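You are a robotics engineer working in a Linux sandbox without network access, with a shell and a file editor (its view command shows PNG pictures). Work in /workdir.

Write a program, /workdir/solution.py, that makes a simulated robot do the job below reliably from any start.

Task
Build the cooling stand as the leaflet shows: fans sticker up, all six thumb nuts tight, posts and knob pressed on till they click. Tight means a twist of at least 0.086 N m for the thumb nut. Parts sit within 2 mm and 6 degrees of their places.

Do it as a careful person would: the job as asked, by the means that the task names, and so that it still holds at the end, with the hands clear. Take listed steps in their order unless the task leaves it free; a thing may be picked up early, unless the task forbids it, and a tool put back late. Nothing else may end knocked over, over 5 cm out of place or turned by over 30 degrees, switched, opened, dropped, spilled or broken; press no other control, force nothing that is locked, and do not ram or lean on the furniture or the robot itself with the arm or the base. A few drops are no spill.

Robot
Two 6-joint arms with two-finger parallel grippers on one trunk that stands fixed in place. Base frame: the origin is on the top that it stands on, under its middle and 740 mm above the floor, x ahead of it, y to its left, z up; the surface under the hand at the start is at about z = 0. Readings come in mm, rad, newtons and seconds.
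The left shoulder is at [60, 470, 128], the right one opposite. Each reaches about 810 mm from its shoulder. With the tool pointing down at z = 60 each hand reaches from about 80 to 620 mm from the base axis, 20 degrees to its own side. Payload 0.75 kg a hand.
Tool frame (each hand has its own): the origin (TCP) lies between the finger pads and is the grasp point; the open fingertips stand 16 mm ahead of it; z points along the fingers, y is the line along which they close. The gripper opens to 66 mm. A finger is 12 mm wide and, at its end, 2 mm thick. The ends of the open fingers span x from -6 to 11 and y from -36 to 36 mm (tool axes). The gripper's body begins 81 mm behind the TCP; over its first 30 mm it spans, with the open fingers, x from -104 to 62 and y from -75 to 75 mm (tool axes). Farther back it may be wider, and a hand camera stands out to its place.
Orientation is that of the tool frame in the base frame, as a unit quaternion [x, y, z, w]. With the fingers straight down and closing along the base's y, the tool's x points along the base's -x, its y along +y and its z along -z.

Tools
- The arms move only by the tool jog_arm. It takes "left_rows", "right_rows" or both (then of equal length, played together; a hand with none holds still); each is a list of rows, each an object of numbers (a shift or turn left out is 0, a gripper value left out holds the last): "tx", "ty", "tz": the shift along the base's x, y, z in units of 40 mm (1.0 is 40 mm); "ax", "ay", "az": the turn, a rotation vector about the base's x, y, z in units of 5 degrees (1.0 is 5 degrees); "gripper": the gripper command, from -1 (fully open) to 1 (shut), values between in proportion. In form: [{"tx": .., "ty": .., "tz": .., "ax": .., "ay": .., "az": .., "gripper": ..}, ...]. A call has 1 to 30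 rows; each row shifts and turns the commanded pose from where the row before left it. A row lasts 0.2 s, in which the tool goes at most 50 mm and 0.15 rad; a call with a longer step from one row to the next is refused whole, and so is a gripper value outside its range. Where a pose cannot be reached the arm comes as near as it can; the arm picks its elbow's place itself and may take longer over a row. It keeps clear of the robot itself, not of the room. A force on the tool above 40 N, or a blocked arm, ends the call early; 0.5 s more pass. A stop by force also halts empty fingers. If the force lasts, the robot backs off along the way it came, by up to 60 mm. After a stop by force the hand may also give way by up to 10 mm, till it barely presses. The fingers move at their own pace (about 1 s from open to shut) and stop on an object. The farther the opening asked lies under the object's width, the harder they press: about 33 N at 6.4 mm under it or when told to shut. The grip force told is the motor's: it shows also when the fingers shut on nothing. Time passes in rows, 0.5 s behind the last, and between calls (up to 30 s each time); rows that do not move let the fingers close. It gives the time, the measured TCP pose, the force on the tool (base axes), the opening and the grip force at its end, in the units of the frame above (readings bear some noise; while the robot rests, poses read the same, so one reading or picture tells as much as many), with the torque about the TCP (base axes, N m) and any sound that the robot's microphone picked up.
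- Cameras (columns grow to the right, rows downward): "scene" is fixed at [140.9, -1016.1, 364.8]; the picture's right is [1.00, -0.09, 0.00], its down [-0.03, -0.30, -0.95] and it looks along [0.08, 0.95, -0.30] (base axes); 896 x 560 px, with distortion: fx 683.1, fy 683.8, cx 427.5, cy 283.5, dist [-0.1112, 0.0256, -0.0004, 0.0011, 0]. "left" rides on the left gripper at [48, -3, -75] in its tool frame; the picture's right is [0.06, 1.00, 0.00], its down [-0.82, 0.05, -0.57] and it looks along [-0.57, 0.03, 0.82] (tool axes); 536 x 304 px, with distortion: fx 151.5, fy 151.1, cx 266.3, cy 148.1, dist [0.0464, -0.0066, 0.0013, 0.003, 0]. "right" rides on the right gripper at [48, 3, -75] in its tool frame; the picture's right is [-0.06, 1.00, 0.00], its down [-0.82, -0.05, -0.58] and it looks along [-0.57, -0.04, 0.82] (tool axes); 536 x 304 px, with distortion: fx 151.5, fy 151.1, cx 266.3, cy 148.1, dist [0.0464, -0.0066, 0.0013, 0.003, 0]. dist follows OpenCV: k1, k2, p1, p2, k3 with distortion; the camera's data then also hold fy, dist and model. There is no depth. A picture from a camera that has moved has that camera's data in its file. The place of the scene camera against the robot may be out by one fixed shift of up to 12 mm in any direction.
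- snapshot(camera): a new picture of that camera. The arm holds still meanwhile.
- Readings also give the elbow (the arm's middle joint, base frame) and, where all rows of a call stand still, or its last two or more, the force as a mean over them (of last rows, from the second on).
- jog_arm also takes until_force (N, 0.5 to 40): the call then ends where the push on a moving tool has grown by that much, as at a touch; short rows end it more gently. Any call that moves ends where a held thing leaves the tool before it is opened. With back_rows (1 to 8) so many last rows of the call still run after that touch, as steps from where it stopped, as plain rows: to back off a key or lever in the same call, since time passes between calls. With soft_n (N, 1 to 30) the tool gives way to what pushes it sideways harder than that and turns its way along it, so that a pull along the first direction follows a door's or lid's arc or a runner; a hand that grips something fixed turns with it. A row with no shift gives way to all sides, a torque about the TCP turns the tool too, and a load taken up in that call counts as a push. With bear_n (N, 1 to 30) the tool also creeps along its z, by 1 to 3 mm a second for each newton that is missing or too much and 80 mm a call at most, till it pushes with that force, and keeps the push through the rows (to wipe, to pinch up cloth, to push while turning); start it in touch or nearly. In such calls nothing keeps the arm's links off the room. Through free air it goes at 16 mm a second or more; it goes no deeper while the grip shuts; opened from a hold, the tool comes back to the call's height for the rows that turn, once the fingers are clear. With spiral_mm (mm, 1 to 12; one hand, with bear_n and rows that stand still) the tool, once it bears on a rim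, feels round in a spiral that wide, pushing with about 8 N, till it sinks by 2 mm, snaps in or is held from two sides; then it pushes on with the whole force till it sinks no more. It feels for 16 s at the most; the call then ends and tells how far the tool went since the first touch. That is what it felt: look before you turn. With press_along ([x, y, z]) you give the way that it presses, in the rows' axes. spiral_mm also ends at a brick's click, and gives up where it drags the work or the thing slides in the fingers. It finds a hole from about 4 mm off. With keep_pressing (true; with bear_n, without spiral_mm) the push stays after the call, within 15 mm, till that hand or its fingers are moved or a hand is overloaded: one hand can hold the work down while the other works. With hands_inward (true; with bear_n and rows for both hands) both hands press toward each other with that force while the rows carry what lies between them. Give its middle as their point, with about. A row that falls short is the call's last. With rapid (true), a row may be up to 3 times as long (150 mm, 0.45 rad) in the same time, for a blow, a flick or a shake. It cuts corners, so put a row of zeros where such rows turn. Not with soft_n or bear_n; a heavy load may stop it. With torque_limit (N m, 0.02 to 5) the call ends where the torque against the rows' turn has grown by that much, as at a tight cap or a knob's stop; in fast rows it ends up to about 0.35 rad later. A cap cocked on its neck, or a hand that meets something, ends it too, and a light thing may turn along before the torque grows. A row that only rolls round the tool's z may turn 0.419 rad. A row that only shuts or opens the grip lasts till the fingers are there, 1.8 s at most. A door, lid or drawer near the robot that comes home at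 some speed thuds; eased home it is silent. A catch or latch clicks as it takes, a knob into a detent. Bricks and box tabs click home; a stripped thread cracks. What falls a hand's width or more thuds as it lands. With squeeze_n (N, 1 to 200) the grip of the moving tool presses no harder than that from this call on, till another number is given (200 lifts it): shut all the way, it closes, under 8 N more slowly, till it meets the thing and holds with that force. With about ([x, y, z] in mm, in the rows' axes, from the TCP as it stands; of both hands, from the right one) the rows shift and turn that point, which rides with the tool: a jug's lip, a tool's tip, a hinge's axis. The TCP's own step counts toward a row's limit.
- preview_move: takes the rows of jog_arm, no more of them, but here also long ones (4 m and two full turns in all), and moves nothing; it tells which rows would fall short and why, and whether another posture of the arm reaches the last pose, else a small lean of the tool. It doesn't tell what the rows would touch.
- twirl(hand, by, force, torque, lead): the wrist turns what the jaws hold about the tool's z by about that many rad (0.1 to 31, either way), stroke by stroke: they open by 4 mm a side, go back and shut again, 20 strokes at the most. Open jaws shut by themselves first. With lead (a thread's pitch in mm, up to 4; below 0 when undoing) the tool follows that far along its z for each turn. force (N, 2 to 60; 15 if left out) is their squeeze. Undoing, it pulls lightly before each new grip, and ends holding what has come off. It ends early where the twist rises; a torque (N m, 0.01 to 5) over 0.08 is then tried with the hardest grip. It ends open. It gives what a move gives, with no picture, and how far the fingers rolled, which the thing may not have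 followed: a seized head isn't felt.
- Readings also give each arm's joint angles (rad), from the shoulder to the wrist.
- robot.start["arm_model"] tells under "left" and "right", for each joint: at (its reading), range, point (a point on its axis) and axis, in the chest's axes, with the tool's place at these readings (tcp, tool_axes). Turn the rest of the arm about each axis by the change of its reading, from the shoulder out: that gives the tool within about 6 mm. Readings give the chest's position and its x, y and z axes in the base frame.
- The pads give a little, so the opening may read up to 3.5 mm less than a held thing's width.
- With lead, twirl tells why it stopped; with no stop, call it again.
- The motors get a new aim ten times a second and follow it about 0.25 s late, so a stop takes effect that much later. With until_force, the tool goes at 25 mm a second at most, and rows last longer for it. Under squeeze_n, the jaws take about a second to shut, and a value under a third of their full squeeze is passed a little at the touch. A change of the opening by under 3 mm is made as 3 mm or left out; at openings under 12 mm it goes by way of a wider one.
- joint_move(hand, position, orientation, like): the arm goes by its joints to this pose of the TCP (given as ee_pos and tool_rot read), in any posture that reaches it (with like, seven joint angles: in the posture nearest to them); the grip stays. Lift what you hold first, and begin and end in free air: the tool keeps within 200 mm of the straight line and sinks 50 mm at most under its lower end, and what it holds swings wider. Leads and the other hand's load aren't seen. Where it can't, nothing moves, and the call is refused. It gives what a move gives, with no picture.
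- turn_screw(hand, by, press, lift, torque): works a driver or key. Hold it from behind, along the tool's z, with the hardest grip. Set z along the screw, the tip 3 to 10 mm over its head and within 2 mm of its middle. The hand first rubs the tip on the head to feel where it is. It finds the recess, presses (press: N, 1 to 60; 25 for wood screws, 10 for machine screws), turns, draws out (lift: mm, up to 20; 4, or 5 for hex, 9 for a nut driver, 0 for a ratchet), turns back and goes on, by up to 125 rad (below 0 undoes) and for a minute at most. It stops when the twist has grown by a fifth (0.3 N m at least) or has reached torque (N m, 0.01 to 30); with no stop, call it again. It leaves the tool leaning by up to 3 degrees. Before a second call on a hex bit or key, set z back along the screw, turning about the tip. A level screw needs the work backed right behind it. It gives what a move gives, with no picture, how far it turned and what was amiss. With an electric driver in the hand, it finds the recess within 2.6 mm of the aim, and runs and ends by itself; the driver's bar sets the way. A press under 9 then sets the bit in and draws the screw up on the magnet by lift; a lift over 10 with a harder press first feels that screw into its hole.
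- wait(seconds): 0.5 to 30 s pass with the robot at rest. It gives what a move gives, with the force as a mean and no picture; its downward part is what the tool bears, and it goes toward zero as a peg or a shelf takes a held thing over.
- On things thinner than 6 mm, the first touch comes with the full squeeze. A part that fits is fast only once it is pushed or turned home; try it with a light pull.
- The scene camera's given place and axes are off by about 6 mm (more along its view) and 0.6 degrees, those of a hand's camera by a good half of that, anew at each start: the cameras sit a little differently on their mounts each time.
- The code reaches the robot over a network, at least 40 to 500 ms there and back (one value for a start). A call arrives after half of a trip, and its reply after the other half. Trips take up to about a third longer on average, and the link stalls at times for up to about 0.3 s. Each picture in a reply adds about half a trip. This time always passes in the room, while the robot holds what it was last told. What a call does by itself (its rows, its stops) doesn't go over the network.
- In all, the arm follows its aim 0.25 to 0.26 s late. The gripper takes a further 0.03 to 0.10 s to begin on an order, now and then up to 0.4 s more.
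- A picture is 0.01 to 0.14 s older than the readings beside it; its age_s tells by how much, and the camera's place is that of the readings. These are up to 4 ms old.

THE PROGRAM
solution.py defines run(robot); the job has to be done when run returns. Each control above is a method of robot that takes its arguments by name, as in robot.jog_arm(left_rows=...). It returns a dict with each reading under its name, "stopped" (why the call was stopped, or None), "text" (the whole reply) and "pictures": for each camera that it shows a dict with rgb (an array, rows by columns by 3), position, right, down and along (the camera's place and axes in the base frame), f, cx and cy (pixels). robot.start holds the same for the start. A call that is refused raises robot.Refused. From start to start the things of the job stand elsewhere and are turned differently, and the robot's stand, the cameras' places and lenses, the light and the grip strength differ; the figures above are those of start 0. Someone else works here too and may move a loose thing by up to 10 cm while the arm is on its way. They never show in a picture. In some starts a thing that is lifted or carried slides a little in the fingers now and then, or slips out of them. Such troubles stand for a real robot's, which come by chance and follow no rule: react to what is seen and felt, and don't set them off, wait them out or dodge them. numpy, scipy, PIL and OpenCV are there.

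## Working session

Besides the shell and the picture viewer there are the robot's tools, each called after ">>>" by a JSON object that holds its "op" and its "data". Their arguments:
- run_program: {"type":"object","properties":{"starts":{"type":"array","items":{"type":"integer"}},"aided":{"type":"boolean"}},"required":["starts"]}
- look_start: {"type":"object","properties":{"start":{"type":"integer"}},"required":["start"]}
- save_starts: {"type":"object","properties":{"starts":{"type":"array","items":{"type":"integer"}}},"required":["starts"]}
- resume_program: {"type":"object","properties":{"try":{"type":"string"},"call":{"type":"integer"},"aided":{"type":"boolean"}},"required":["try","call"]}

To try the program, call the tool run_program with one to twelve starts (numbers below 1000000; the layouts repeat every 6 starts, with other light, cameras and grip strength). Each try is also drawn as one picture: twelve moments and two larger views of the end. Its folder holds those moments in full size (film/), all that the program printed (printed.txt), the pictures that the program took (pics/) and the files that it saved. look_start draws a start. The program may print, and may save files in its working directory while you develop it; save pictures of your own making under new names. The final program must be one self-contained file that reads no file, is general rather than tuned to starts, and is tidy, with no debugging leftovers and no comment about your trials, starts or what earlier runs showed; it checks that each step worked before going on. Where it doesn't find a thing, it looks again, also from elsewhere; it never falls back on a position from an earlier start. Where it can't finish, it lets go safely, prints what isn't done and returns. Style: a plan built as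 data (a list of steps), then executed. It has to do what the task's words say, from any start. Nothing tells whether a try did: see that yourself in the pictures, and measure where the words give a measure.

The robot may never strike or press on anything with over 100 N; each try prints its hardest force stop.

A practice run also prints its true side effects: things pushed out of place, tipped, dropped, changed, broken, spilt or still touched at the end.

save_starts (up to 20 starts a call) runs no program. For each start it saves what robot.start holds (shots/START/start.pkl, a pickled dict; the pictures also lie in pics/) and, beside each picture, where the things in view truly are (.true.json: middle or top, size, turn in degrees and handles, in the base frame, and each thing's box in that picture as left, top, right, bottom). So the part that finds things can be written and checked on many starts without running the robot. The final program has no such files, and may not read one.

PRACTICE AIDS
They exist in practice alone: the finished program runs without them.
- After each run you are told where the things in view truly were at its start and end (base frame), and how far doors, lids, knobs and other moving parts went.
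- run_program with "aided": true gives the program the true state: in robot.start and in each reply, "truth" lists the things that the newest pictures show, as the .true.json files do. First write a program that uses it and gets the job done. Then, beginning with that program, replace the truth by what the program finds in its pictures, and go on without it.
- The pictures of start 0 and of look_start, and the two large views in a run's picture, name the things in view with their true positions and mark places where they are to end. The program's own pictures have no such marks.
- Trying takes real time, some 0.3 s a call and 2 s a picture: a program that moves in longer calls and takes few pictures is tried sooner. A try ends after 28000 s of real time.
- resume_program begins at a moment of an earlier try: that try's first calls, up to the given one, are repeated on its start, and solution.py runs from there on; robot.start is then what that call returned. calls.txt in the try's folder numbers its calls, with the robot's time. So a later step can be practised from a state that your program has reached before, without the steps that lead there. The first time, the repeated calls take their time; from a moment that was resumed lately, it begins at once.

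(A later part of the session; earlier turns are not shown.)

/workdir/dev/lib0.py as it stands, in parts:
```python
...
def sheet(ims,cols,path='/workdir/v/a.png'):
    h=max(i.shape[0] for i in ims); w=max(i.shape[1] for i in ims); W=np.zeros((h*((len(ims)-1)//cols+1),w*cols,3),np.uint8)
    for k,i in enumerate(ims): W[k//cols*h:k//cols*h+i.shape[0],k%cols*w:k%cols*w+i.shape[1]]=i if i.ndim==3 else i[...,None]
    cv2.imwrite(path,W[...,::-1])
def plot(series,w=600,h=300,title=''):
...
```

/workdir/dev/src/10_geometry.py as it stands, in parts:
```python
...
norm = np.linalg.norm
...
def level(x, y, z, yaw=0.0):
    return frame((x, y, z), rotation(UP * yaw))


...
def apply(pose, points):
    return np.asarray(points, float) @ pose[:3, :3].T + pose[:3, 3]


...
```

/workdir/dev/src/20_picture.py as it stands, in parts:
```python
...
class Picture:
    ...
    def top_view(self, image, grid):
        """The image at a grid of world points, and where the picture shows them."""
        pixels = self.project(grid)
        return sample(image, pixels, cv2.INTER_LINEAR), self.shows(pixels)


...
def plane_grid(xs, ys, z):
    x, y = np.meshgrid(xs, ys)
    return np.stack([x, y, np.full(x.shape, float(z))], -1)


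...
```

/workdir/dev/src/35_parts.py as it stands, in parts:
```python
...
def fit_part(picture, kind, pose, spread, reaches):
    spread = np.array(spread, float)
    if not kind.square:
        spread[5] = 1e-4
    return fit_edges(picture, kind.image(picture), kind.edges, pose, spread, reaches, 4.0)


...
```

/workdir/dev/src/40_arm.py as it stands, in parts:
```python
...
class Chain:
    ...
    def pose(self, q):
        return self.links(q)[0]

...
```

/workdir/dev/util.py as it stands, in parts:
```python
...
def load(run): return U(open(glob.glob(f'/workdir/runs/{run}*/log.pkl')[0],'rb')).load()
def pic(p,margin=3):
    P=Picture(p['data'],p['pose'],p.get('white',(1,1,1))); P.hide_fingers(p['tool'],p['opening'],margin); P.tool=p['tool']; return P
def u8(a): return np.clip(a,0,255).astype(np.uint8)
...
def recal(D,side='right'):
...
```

View /workdir/v/a.png

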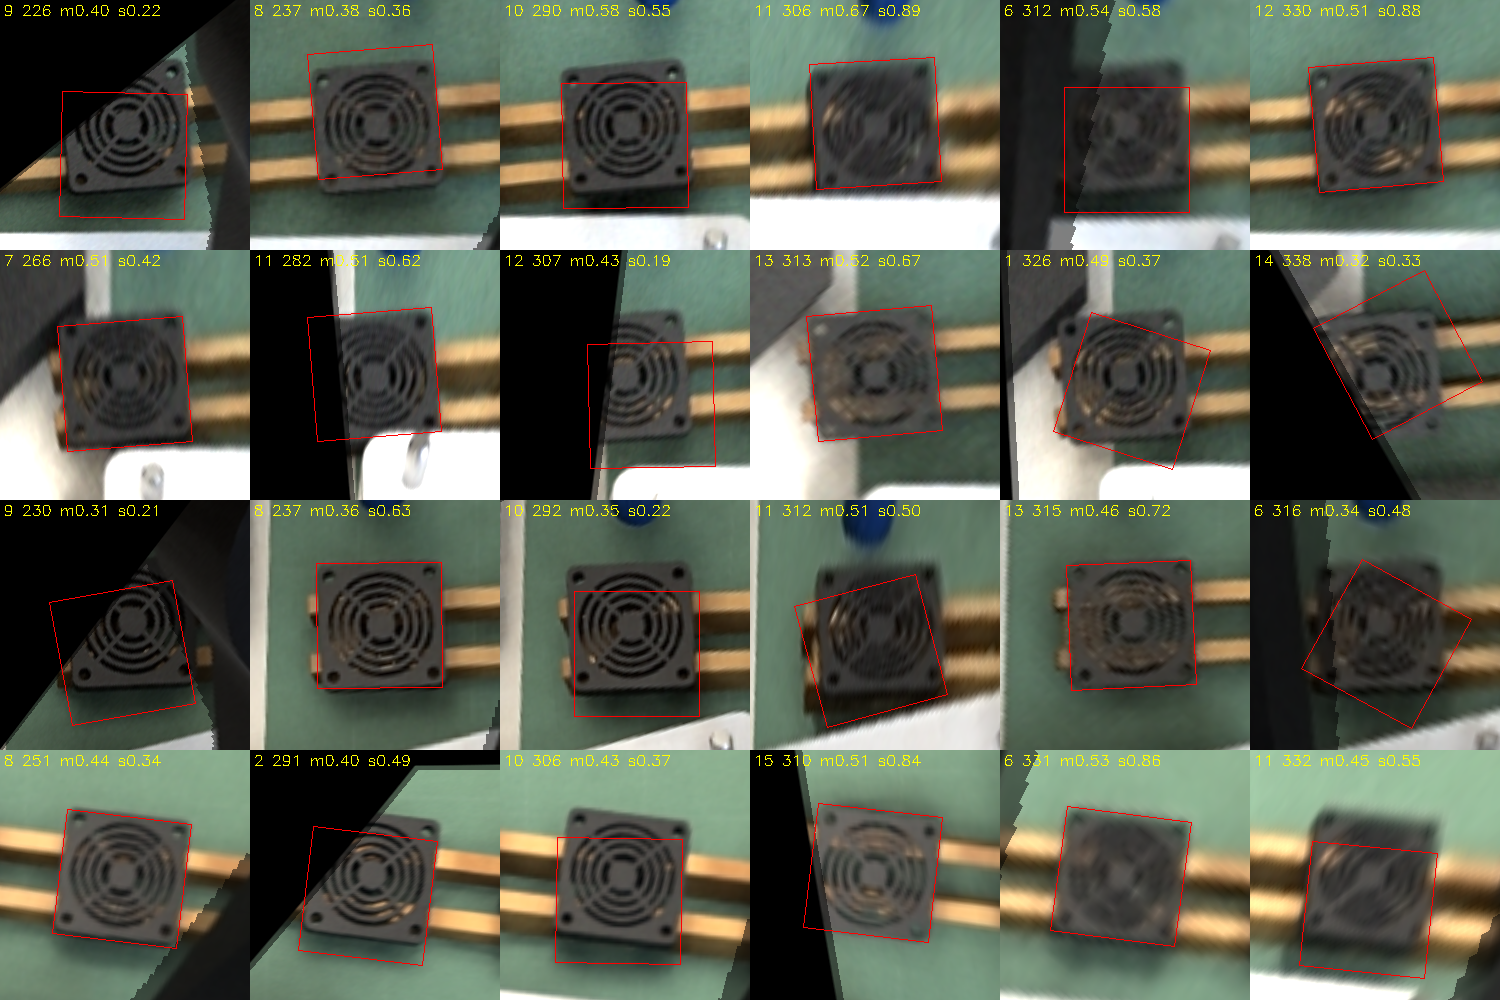

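```bash
cd /workdir/dev; cat > a29.py <<'E'
from util import *
A=[]; G=plane_grid(*[np.arange(-35,35.01,.125)]*2,0)
for s in (20,22,23,24,25):
    D=load(f'008_start{s}'); recal(D)
    for p in D['pics']:
        if p['tag'] and p['tag'][0]=='close' and 'guard' in p['tag'][1]:
            P=pic(p); f=fit_part(P,GUARD,level(*p['tag'][2][:2],12,p['tag'][3]),(3,3,1.5,.01,.01,.1),(4,3,2,1.5))
            print(s,round(f.support,2),f.pose[2,3].round(1),end='; ')
            if f.support>.8: v=P.top_view(P.rgb,apply(f.pose,G))[0]; A.append(v/np.median(v[200:360,200:360]))
m=np.mean(A,0); r=norm(G,axis=-1); rs=np.arange(0,26,.25); prof=[np.median(m[...,2][abs(r-x)<.15]) for x in rs]
sheet([u8(m*90),u8(m[...,2]*110),plot([(rs,prof)],w=560,h=560)],3); print(); print(' '.join(f'{x:g}:{v:.2f}' for x,v in list(zip(rs,prof))[14:96:2]))
E
python3 a29.py
```

```text
20 0.99 12.0; 20 0.95 11.5; 22 0.83 12.8; 22 1.0 12.3; 23 1.0 11.8; 23 0.95 11.2; 24 0.93 11.7; 24 0.91 11.6; 25 0.96 11.8; 25 0.96 11.5; 
3.5:1.10 4:1.11 4.5:1.11 5:1.07 5.5:0.91 6:0.65 6.5:0.38 7:0.23 7.5:0.34 8:0.40 8.5:0.61 9:0.89 9.5:1.04 10:1.10 10.5:0.96 11:0.78 11.5:0.57 12:0.53 12.5:0.64 13:0.86 13.5:1.02 14:1.07 14.5:1.02 15:0.83 15.5:0.66 16:0.56 16.5:0.65 17:0.89 17.5:1.08 18:1.15 18.5:1.11 19:0.96 19.5:0.92 20:0.84 20.5:0.83 21:1.00 21.5:1.21 22:1.31 22.5:1.34 23:1.33 23.5:1.32
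```

View /workdir/v/a.png

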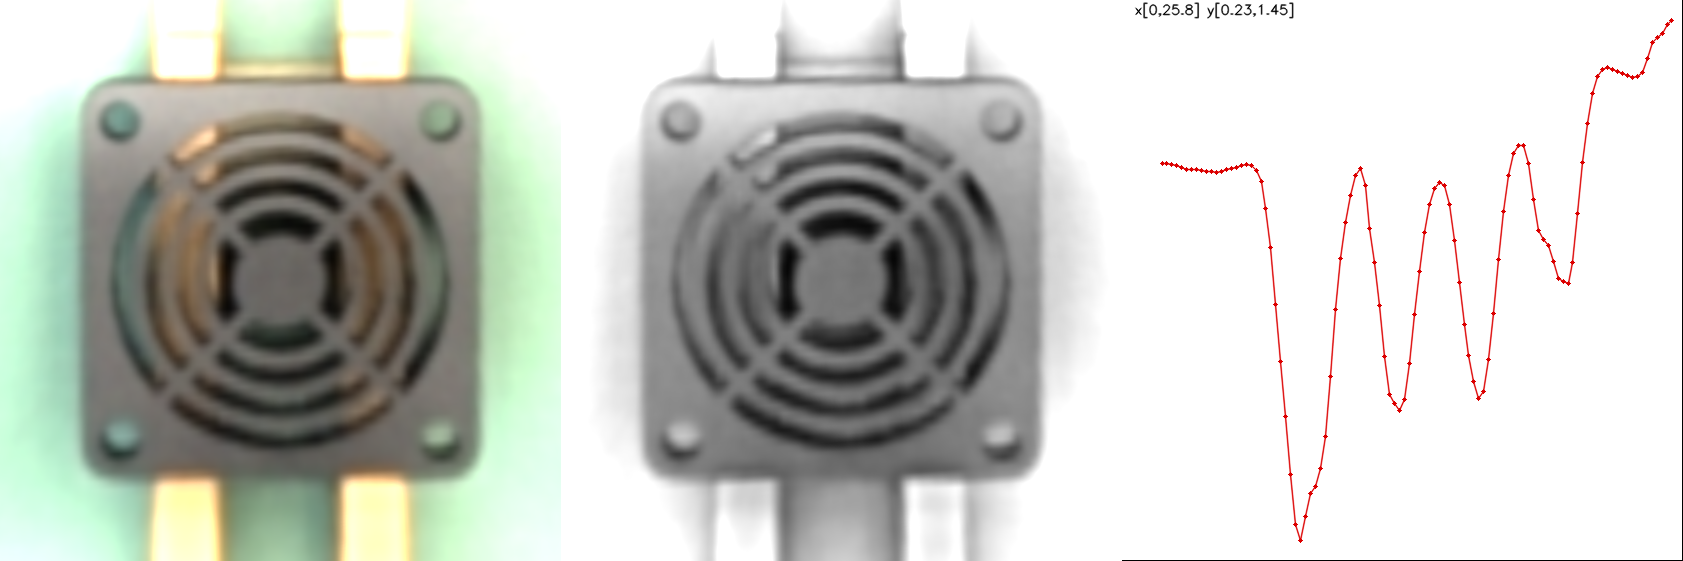

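```bash
cd /workdir; ls dev dev/src runs; cat dev/mk.sh; wc -l dev/src/*
```

```text
dev:
a1.py
a10.pkl
a10.py
a11.py
a12.py
a13.py
a14.py
a15.py
a16.py
a17.py
a18.py
a19.py
a2.pkl
a2.py
a20.py
a21.py
a22.py
a23.py
a24.py
a25.py
a26.py
a27.py
a28.py
a29.py
a3.py
a4.py
a5.py
a6.py
a7.py
a8.py
a9.py
cal0.pkl
cal1.pkl
cal4.pkl
e1.py
e2.py
e3.py
e4.py
e5.py
kin0.py
lib0.py
log.py
mk.sh
rig0.py
src
util.py

dev/src:
10_geometry.py
20_picture.py
30_base.py
35_parts.py
40_arm.py

runs:
002_start0
003_start0
004_start0
005_start0
005_start1
005_start4
006_start2
006_start3
007_start3
008_start20
008_start21
008_start22
008_start23
008_start24
008_start25
009_start20
#!/bin/sh
# mk.sh [extra files]: joins src/*.py and the extras into solution.py
cd /workdir/dev; cat src/*.py "$@" > ../solution.py
   83 dev/src/10_geometry.py
  167 dev/src/20_picture.py
   50 dev/src/30_base.py
  226 dev/src/35_parts.py
  276 dev/src/40_arm.py
  802 total
```

```bash
cd /workdir/dev; cat src/10_geometry.py src/20_picture.py
```

```text
"""Builds the cooling stand: filters, fans, guards, thumb nuts, posts and the knob.

Each arm first calibrates itself on the stand's base, seen by its hand camera.  Every part is
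then found and measured on the table, measured again in the fingers, brought over its stud or
peg as seen in one picture with the base, and checked once it is on.
Lengths are in mm and angles in rad.  The world frame is level, with the table at z = 0.
"""
import itertools
from dataclasses import dataclass

import cv2
import numpy as np
from scipy.spatial.transform import Rotation

# ---------------------------------------------------------------------------- geometry

UP = np.array([0.0, 0.0, 1.0])
DEG = np.pi / 180
norm = np.linalg.norm


def rotation(vector):
    return cv2.Rodrigues(np.asarray(vector, float))[0]


def rotation_vector(matrix):
    return Rotation.from_matrix(matrix).as_rotvec()


def frame(position=(0, 0, 0), axes=None):
    pose = np.eye(4)
    pose[:3, 3] = position
    if axes is not None:
        pose[:3, :3] = axes
    return pose


def level(x, y, z, yaw=0.0):
    return frame((x, y, z), rotation(UP * yaw))


def yaw_of(pose):
    return np.arctan2(pose[1, 0], pose[0, 0])


def inverse(pose):
    return frame(-pose[:3, :3].T @ pose[:3, 3], pose[:3, :3].T)


def apply(pose, points):
    return np.asarray(points, float) @ pose[:3, :3].T + pose[:3, 3]


def twist(vector):
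    return frame(vector[:3], rotation(vector[3:]))


def untwist(pose):
    return np.r_[pose[:3, 3], rotation_vector(pose[:3, :3])]


def raised(pose, height):
    return frame(UP * height) @ pose


def pointing_down(position, yaw=0.0, pitch=0.0, roll=0.0):
    """A tool pose whose camera faces along yaw; pitch swings the fingers that way."""
    axes = rotation(UP * yaw) @ rotation((0, -pitch, 0)) @ rotation((roll, 0, 0))
    return frame(position, axes @ np.diag([-1.0, 1.0, -1.0]))


def wrapped(angle, period=2 * np.pi):
    return (angle + period / 2) % period - period / 2


def heading(angle):
    return np.stack([np.cos(angle), np.sin(angle), np.zeros_like(angle)], -1)


class Failed(Exception):
    """An action did not work; the step may be tried again."""


# ---------------------------------------------------------------------------- pictures

# Corners of the finger and of its carriage on the +y side of the shut gripper (tool frame).
FINGER = [(8, 0, 16), (-3, 0, 16), (8, 3, 16), (-20, 0, -62), (17, 0, -58), (13, 19, -22),
          (17, 42, -50), (-8, 42, -50)]
CARRIAGE = [(13, 19, -22), (15, 55, -30), (19, 80, -44), (10, 120, -62), (-8, 0, -62)]


class Picture:
    """A hand camera's picture, with the camera's pose in the world and what hides its view."""

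    def __init__(self, data, pose, white=(1, 1, 1)):
        self.rgb = np.asarray(data["rgb"], np.float32) / np.float32(white)
        self.gray = self.rgb.mean(2)
        self.focal = np.array([data["f"], data.get("fy", data["f"])])
        self.centre = np.array([data["cx"], data["cy"]])
        self.distortion = np.array(data.get("dist", np.zeros(5)), float)
        self.pose = pose
        self.clear = np.ones(self.gray.shape, np.uint8)

    def project(self, points):
        local = apply(inverse(self.pose), points)
        depth = np.maximum(local[..., 2], 1e-3)
        x, y = local[..., 0] / depth, local[..., 1] / depth
        k1, k2, p1, p2, k3 = self.distortion
        r2 = np.minimum(x * x + y * y, 5.5)
        gain = 1 + r2 * (k1 + r2 * (k2 + r2 * k3))
        bent = np.stack([x * gain + 2 * p1 * x * y + p2 * (r2 + 2 * x * x),
                         y * gain + 2 * p2 * x * y + p1 * (r2 + 2 * y * y)], -1)
        return np.clip(bent * self.focal + self.centre, -1e4, 1e4)

    def hide(self, corners, margin=3):
        """Marks the view of the convex body with these corners as blocked."""
        hull = cv2.convexHull(np.round(self.project(corners)).astype(np.int32))
        cv2.fillConvexPoly(self.clear, hull, 0)
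        cv2.polylines(self.clear, [hull], True, 0, 2 * margin + 1)

    def hide_fingers(self, tool, opening, margin):
        for side, body in itertools.product((-1, 1), (FINGER, CARRIAGE)):
            self.hide(apply(tool, (np.array(body) + (0, opening / 2, 0)) * (1, side, 1)), margin)
        self.clear[-45:] = 0

    def shows(self, pixels):
        pixels = pixels.astype(np.float32).reshape(-1, 1, 2) if pixels.ndim < 3 else pixels
        inside = np.zeros_like(self.clear)
        inside[3:-3, 3:-3] = self.clear[3:-3, 3:-3]
        return np.squeeze(sample(inside, pixels, cv2.INTER_NEAREST)) > 0

    def top_view(self, image, grid):
        """The image at a grid of world points, and where the picture shows them."""
        pixels = self.project(grid)
        return sample(image, pixels, cv2.INTER_LINEAR), self.shows(pixels)


def sample(image, pixels, how=cv2.INTER_CUBIC):
    return cv2.remap(image, pixels.astype(np.float32), None, how)


def plane_grid(xs, ys, z):
    x, y = np.meshgrid(xs, ys)
    return np.stack([x, y, np.full(x.shape, float(z))], -1)


# An edge model has one row a point: place (3), tangent (3), the way to the darker side (3), weight.

def edges(points, darker, tangents=None, weight=1.0):
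    darker = np.broadcast_to(darker, np.shape(points))
    tangents = np.cross(UP, darker) if tangents is None else np.broadcast_to(tangents, darker.shape)
    return np.c_[points, tangents, darker, np.broadcast_to(weight, len(darker))]


def circle_edges(centre, radius, count, darker_outside, weight=1.0):
    out = heading((np.arange(count) + 0.5) * 2 * np.pi / count)
    return edges(centre + radius * out, out if darker_outside else -out, weight=weight)


def rounded_outline(half_x, half_y, radius, step):
    """Points and outward normals of a rectangle with round corners."""
    points, normals = [], []
    for quarter, (ahead, aside) in enumerate([(half_x, half_y), (half_y, half_x)] * 2):
        count = int(2 * (aside - radius) / step)
        along = ((np.arange(count) + 0.5) / count * 2 - 1) * (aside - radius)
        arc = heading(np.array([1, 3, 5]) * np.pi / 12)
        turn = rotation(UP * quarter * np.pi / 2).T
        points += [np.c_[np.full(count, ahead), along, np.zeros(count)] @ turn,
                   ((ahead - radius, aside - radius, 0) + radius * arc) @ turn]
        normals += [np.tile(turn[0], (count, 1)), arc @ turn]
    return np.vstack(points), np.vstack(normals)


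def find_edges(image, pixels, normals, reach):
    """Along each normal, the offset and the strength of the best step from bright to dark."""
    steps = np.arange(-reach - 1, reach + 1.01, 0.25)
    line = pixels[:, None] + steps[None, :, None] * normals[:, None]
    across = (normals[:, ::-1] * (-1, 1))[:, None]
    profile = sum(sample(image, line + k * across) for k in (-0.7, 0, 0.7)) / 3
    smooth = (profile[:, :-2] + profile[:, 1:-1] + profile[:, 2:]) / 3
    drop, steps = smooth[:, :-4] - smooth[:, 4:], steps[4:-4]
    before, middle, after = drop[:, :-2], drop[:, 1:-1], drop[:, 2:]
    score = np.where((middle >= before) & (middle > after), middle, 0)
    score *= np.exp(-0.5 * (steps / reach) ** 2)
    best = np.arange(len(pixels)), score.argmax(1)
    bend = np.minimum(before[best] - 2 * middle[best] + after[best], -1e-6)
    offset = steps[best[1]] + 0.125 * np.clip((before[best] - after[best]) / bend, -1, 1)
    return offset, np.where(score[best] > 0, middle[best], 0)


@dataclass
class Fit:
    pose: np.ndarray
    information: np.ndarray
    support: float
    matched: float


def fit_edges(picture, image, model, pose, spread, reaches, contrast=6.0):
    """Moves a model from pose till its edges lie on the image's.

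    model gives the edges for a camera place in its own frame; spread is how far the pose may be
    out, along and about its own axes; reaches are the search widths in pixels, coarse to fine.
    """
    start, prior = pose, np.diag(np.asarray(spread, float) ** -2)
    for reach in reaches:
        rows = model(apply(inverse(pose), picture.pose[:3, 3]))
        points = rows[:, :3]
        pixels = picture.project(apply(pose, points))
        along, darker = (picture.project(apply(pose, points + 0.1 * rows[:, k:k + 3])) - pixels
                         for k in (3, 6))
        normals = along[:, ::-1] * (1, -1) / (norm(along, axis=1)[:, None] + 1e-9)
        normals *= np.sign((normals * darker).sum(1))[:, None]
        offset, strength = find_edges(image, pixels, normals, reach)
        seen = picture.shows(pixels) * rows[:, 9]
        found = seen * (strength > contrast)
        targets = pixels + offset[:, None] * normals

        def misses(trial):
            return ((targets - picture.project(apply(trial, points))) * normals).sum(1)

        width = max(0.35, reach / 3)
        for _ in range(4):
            miss = misses(pose)
            slopes = np.stack([(miss - misses(pose @ twist(e))) / 1e-4 for e in np.eye(6) * 1e-4], 1)
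            weights = found / (1 + (miss / width) ** 2) ** 2 / width ** 2
            information = slopes.T @ (slopes * weights[:, None])
            pull = slopes.T @ (weights * miss) - prior @ untwist(inverse(start) @ pose)
            pose = pose @ twist(np.linalg.solve(information + prior, pull))
    matched = (found * (np.abs(misses(pose)) < 0.7)).sum()
    return Fit(pose, information, matched / max(seen.sum(), 1), matched)


def correlation(view, shown, template, weights):
    """The weighted correlation of a template with the shown part of a view, at every place."""
    shown = shown.astype(np.float32)

    def total(image, kernel):
        return cv2.filter2D(image, -1, kernel.astype(np.float32), borderType=cv2.BORDER_CONSTANT)

    view = (view - view.mean()) * shown
    cover = total(shown, weights) + 1e-3
    mean_view, mean_template = total(view, weights) / cover, total(shown, weights * template) / cover
    joint = total(view, weights * template) / cover - mean_view * mean_template
    view_spread = total(view * view, weights) / cover - mean_view ** 2
    template_spread = total(shown, weights * template ** 2) / cover - mean_template ** 2
    score = joint / np.sqrt(np.maximum(view_spread, 25) * np.maximum(template_spread, 0.02))
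    return score * np.sqrt(np.clip(cover / weights.sum(), 0, 1))
```

```bash
cd /workdir/dev; cat src/30_base.py src/35_parts.py
```

```text
# ---------------------------------------------------------------------------- the stand's base

# The base's frame lies in the middle of its top plate, x along it, y towards the fan stations.
PLATE_Z = 28.0
PLATE_HALF = (145.0, 70.0)
STATIONS = [np.array([x, 15.0, 0.0]) for x in (-75, 0, 75)]
VENT_RADIUS = 23.0
STUD_HEIGHT = 34.0
STUDS = [station + (side * 20, side * 20, 0) for station in STATIONS for side in (-1, 1)]
PEGS = [np.array([x, y, 0.0]) for y in (52, -52) for x in (-127, 127)]
SHAFT = np.array([0.0, -50.0, 0.0])
PEG_HEIGHT = 10.0
PLATE_OUTLINE = rounded_outline(*PLATE_HALF, 10, 6)
VENT_EDGES = [circle_edges(station, VENT_RADIUS, 36, False) for station in STATIONS]


def base_edges(camera):
    """The vents, and the plate's rounded rim where the camera's sight lines graze it."""
    points, out = PLATE_OUTLINE
    fillet = 1.5
    axis = points - (fillet + 0.25) * out - fillet * UP
    beyond = ((axis - camera) * out).sum(1)
    grazed = (camera[2] * out + beyond[:, None] * UP) / np.hypot(beyond, camera[2])[:, None]
    rim = np.where(beyond[:, None] > 0, grazed, (out + UP) / np.sqrt(2))
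    return np.vstack([edges(axis + fillet * rim, out, weight=np.where(beyond > 0, 1, 0.05))]
                     + VENT_EDGES)


def search_base(picture):
    """The base's pose, from anywhere in the picture."""
    step = 4.0
    centre = picture.pose[:3, 3]
    span = np.arange(-400, 401, step)
    grid = plane_grid(centre[0] + span, centre[1] + span, PLATE_Z)
    view, shown = picture.top_view(cv2.GaussianBlur(picture.gray, (0, 0), 0.8), grid)
    patch = plane_grid(*[np.arange(-180, 181, step)] * 2, 0)
    guesses = []
    for yaw in np.arange(0, 360, 6) * DEG:
        local = patch @ rotation(UP * yaw)
        outside = (np.abs(local[..., :2]) - PLATE_HALF).max(-1)
        vent = np.min([norm(local - station, axis=-1) for station in STATIONS], 0) < VENT_RADIUS
        score = correlation(view, shown, (outside < 0) & ~vent, (outside < 16) * (1.0 + 2 * vent))
        best = np.unravel_index(score.argmax(), score.shape)
        guesses.append((score[best], level(*grid[best], yaw)))
    guesses.sort(key=lambda guess: -guess[0])
    fits = [fit_edges(picture, picture.gray, base_edges, pose, [30, 30, 30, 0.15, 0.15, 0.2],
                      (9, 7, 5, 4, 3, 2, 1.5)) for _, pose in guesses[:5]]
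    return max(fits, key=lambda fit: fit.matched)


# ---------------------------------------------------------------------------- the parts

# A part's frame lies in the middle of its top face.
WORK_AREA = ((50.0, 500.0), (-555.0, 175.0))
CORNER_HOLES = [np.array([x, y, 0.0]) for x in (-20, 20) for y in (-20, 20)]
HUES = {"orange": (12, 40, 0.40), "brass": (37, 66, 0.42), "red": (-18, 13, 0.38),
        "blue": (200, 242, 0.42), "green": (110, 162, 0.22)}  # from, to, least saturation
MAP_STEP = 1.5


def colour_layers(picture):
    """The gray image, then for each of HUES where the picture has that colour."""
    hue, saturation, _ = cv2.split(cv2.cvtColor(picture.rgb, cv2.COLOR_RGB2HSV))
    layers = {name: (((hue - low) % 360 < high - low) & (saturation > least)).astype(np.float32)
              for name, (low, high, least) in HUES.items()}
    return dict(layers, gray=picture.gray)


class TopView:
    """A picture's layers as seen from straight above, for things of a given height."""

    def __init__(self, picture, centre, reach):
        self.picture, self.layers = picture, colour_layers(picture)
        self.axes = [np.arange(max(low - 45, middle - reach - 45), min(high, middle + reach) + 45,
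                               MAP_STEP) for middle, (low, high) in zip(centre, WORK_AREA)]
        self.pixels = {}

    def ring(self, layer, z, inner, outer, hidden=0.0):
        """The layer's mean over a ring round every place; hidden where little of the ring shows."""
        if z not in self.pixels:
            pixels = self.picture.project(plane_grid(*self.axes, z))
            self.pixels[z] = pixels, self.picture.shows(pixels).astype(np.float32)
        pixels, shown = self.pixels[z]
        span = np.arange(-int(outer / MAP_STEP), int(outer / MAP_STEP) + 1) * MAP_STEP
        distance = np.hypot(*np.meshgrid(span, span))
        kernel = ((distance >= inner) & (distance <= outer)).astype(np.float32)
        total, cover = (cv2.filter2D(image, -1, kernel / kernel.sum())
                        for image in (sample(self.layers[layer], pixels, cv2.INTER_LINEAR) * shown, shown))
        return np.where(cover > 0.6, total / np.maximum(cover, 0.1), hidden)

    def peaks(self, score, count):
        tops = (score >= cv2.dilate(score, np.ones((13, 13)))) & (score > 0.35)
        rows, columns = np.nonzero(tops)
        places = []
        for k in np.argsort(-score[rows, columns]):
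            place = np.array([self.axes[0][columns[k]], self.axes[1][rows[k]]])
            if all(norm(place - other) > 12 for other in places):
                places.append(place)
        return places[:count]


def darker(inner, outer):
    return 1 - (inner + 3) / (outer + 3)


def filter_score(view):
    contrast = darker(view.ring("gray", 8, 0, 18, 255), view.ring("gray", 8, 22, 26))
    rim = view.ring("orange", 8, 22, 26) - view.ring("orange", 8, 0, 18)
    return np.minimum(1.3 * rim, 5 * contrast)


def fan_score(view):
    blades = view.ring("gray", 15, 12, 21, 255)
    around = np.minimum(view.ring("gray", 15, 0, 8), view.ring("gray", 15, 24, 29))
    return np.minimum(1.5 * darker(blades, around), 1.5 * view.ring("green", 15, 0, 8))


def guard_score(view):
    coloured = sum(view.ring(layer, 12, 0, 28) for layer in ("orange", "blue", "green"))
    contrast = darker(view.ring("gray", 12, 0, 26, 255), view.ring("gray", 12, 33, 42))
    return np.minimum(1.8 * contrast, 1.8 - 3 * coloured)


def nut_score(view):
    return view.ring("brass", 12, 0, 7) - 2 * view.ring("brass", 8, 13, 17)


def knob_score(view):
    return view.ring("red", 15, 0, 10) - 2 * view.ring("red", 10, 19, 23)


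def post_score(view):
    side = (view.ring("blue", 3, 0, 6) + view.ring("blue", 20, 0, 6)) / 2
    cap = darker(view.ring("gray", 48, 0, 9, 255), view.ring("gray", 48, 13, 18))
    return 0.5 * side + 0.9 * np.clip(cap, 0, 0.6) - 0.6 * view.ring("blue", 48, 0, 9)


def silhouette(points, out, height, camera):
    """A prism's outline: its upper edge where the camera is inside it, else its lower edge."""
    outside = ((camera - points) * out).sum(1) > 0
    return points - outside[:, None] * height * UP


def hole_edges(dark=True):
    return [circle_edges(hole, 2.45, 10, not dark) for hole in CORNER_HOLES]


FILTER_EDGES = np.vstack([circle_edges(np.zeros(3), 22.0, 48, False)] + hole_edges())
FAN_EDGES = np.vstack([circle_edges(np.zeros(3), 23.5, 48, False)] + hole_edges())
SQUARE_OUTLINE = rounded_outline(25, 25, 4, 2.5)


def guard_edges(camera):
    points, out = SQUARE_OUTLINE
    return edges(silhouette(points, out, 3, camera), -out)


def cylinder_edges(radius, height, camera):
    out = heading((np.arange(32) + 0.5) * np.pi / 16)
    rows = [edges(silhouette(radius * out, out, height, camera), out)]
    distance = norm(camera[:2])
    if distance > 2 * radius:
        for side in (-1, 1):
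            graze = heading(np.arctan2(camera[1], camera[0]) + side * np.arccos(radius / distance))
            depths = np.arange(2, height - 1, 4.0)
            rows.append(edges(radius * graze - depths[:, None] * UP, graze, UP))
    return np.vstack(rows)


def nut_edges(camera):
    return np.vstack([cylinder_edges(7.3, 12, camera), circle_edges(np.zeros(3), 2.1, 16, False, 2)])


@dataclass(frozen=True)
class Kind:
    name: str
    square: bool
    width: float
    height: float
    rests_at: float  # the height of its underside as it is laid out
    grip_depth: float  # how far the fingertips reach below its top
    mix: tuple  # the mix of red, green and blue in which its edges show best
    edges: callable
    score: callable

    def image(self, picture):
        return picture.rgb @ np.float32(self.mix)

    def corners(self, pose):
        angles = np.arange(8) * np.pi / 4 + np.pi / 4
        rim = heading(angles[::2]) * np.sqrt(2) if self.square else heading(angles) * 1.08
        return apply(pose, np.r_[rim * self.width / 2, rim * self.width / 2 - self.height * UP])


FILTER = Kind("dust filter", True, 50, 8, 0, 5.5, (0.7, 0.3, 0), lambda _: FILTER_EDGES, filter_score)
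FAN = Kind("fan", True, 50, 15, 0, 11, (0.3, 0.5, 0.2), lambda _: FAN_EDGES, fan_score)
GUARD = Kind("finger guard", True, 50, 3, 9, 6, (0.2, 0.7, 0.1), guard_edges, guard_score)
NUT = Kind("thumb nut", False, 14.6, 12, 0, 8.5, (0.8, 0.3, -0.8), nut_edges, nut_score)
POST = Kind("post", False, 20, 48, 0, 22, (-0.2, -0.8, 0),
            lambda camera: cylinder_edges(10, 48, camera), post_score)
KNOB = Kind("knob", False, 22, 16, 0, 12, (1, -1, 0),
            lambda camera: cylinder_edges(11, 16, camera), knob_score)
KINDS = (FILTER, FAN, GUARD, NUT, POST, KNOB)


@dataclass
class Sighting:
    kind: Kind
    pose: np.ndarray
    support: float
    distance: float

    @property
    def place(self):
        return self.pose[:2, 3]


def fit_part(picture, kind, pose, spread, reaches):
    spread = np.array(spread, float)
    if not kind.square:
        spread[5] = 1e-4
    return fit_edges(picture, kind.image(picture), kind.edges, pose, spread, reaches, 4.0)


def match_square(picture, kind, place, z):
    """A square part's pose near place, by the best match of its pattern."""
    image = {FILTER: picture.rgb @ np.float32((1, 0, -1)), FAN: picture.gray,
             GUARD: -60 * np.log(picture.gray + 5)}[kind]
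    span = np.arange(-48, 48.1, 1.2)
    grid = plane_grid(place[0] + span, place[1] + span, z)
    view, shown = picture.top_view(image, grid)
    patch = plane_grid(span[10:-10], span[10:-10], 0)
    guesses = []
    for yaw in np.arange(0, 90, 6) * DEG:
        local = np.abs(patch @ rotation(UP * yaw))[..., :2]
        outside, radius = local.max(-1) - 25, norm(local, axis=-1)
        pattern = outside < 0
        weights = (outside < 4) * (radius > 17) * 1.0
        if kind is not GUARD:
            pattern &= (radius > 23) & (norm(local - 20, axis=-1) > 2.5)
            weights[outside > 0] *= 0.4
        score = correlation(view, shown, pattern, weights)[30:-30, 30:-30]
        best = np.unravel_index(score.argmax(), score.shape)
        guesses.append((score[best], level(*grid[30:-30, 30:-30][best], yaw)))
    return max(guesses, key=lambda guess: guess[0])


def find_parts(picture, kinds, centre, reach):
    """The parts of these kinds that stand on the table within reach of centre."""
    view, found = TopView(picture, centre, reach), []
    if min(len(axis) for axis in view.axes) < 30:
        return found
    for kind in kinds:
        z = kind.rests_at + kind.height
        for place in view.peaks(kind.score(view).astype(np.float32), 8):
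            distance = norm(np.r_[place, z] - picture.pose[:3, 3])
            if (norm(place - centre) > reach or distance > 1.8 * (picture.pose[2, 3] - z)
                    or any(not low < value < high for value, (low, high) in zip(place, WORK_AREA))):
                continue
            match, pose = match_square(picture, kind, place, z) if kind.square else (1, level(*place, z))
            if match < 0.5:
                continue
            widths = np.array([2, 2, 0] if kind.square else [4, 2, 0]) * picture.focal[0] / distance
            fit = fit_part(picture, kind, pose, (3, 3, 1.5, 0.01, 0.01, 0.1), np.maximum(widths, 1.5))
            if fit.support > 0.6 and fit.matched > 20 and not (kind is GUARD and tinted(picture, fit.pose)):
                found.append(Sighting(kind, fit.pose, fit.support * match, distance))
    return found


def tinted(picture, pose):
    """Whether the frame of a square part is of a strong colour."""
    points = [(a * x, b * y, 0) for a in (-1, 1) for b in (-1, 1) for x, y in ((22, 14), (14, 22))]
    colour = np.median(sample(picture.rgb, picture.project(apply(pose, [points])))[0], 0)
    return np.ptp(colour) > 0.4 * colour.max()
```

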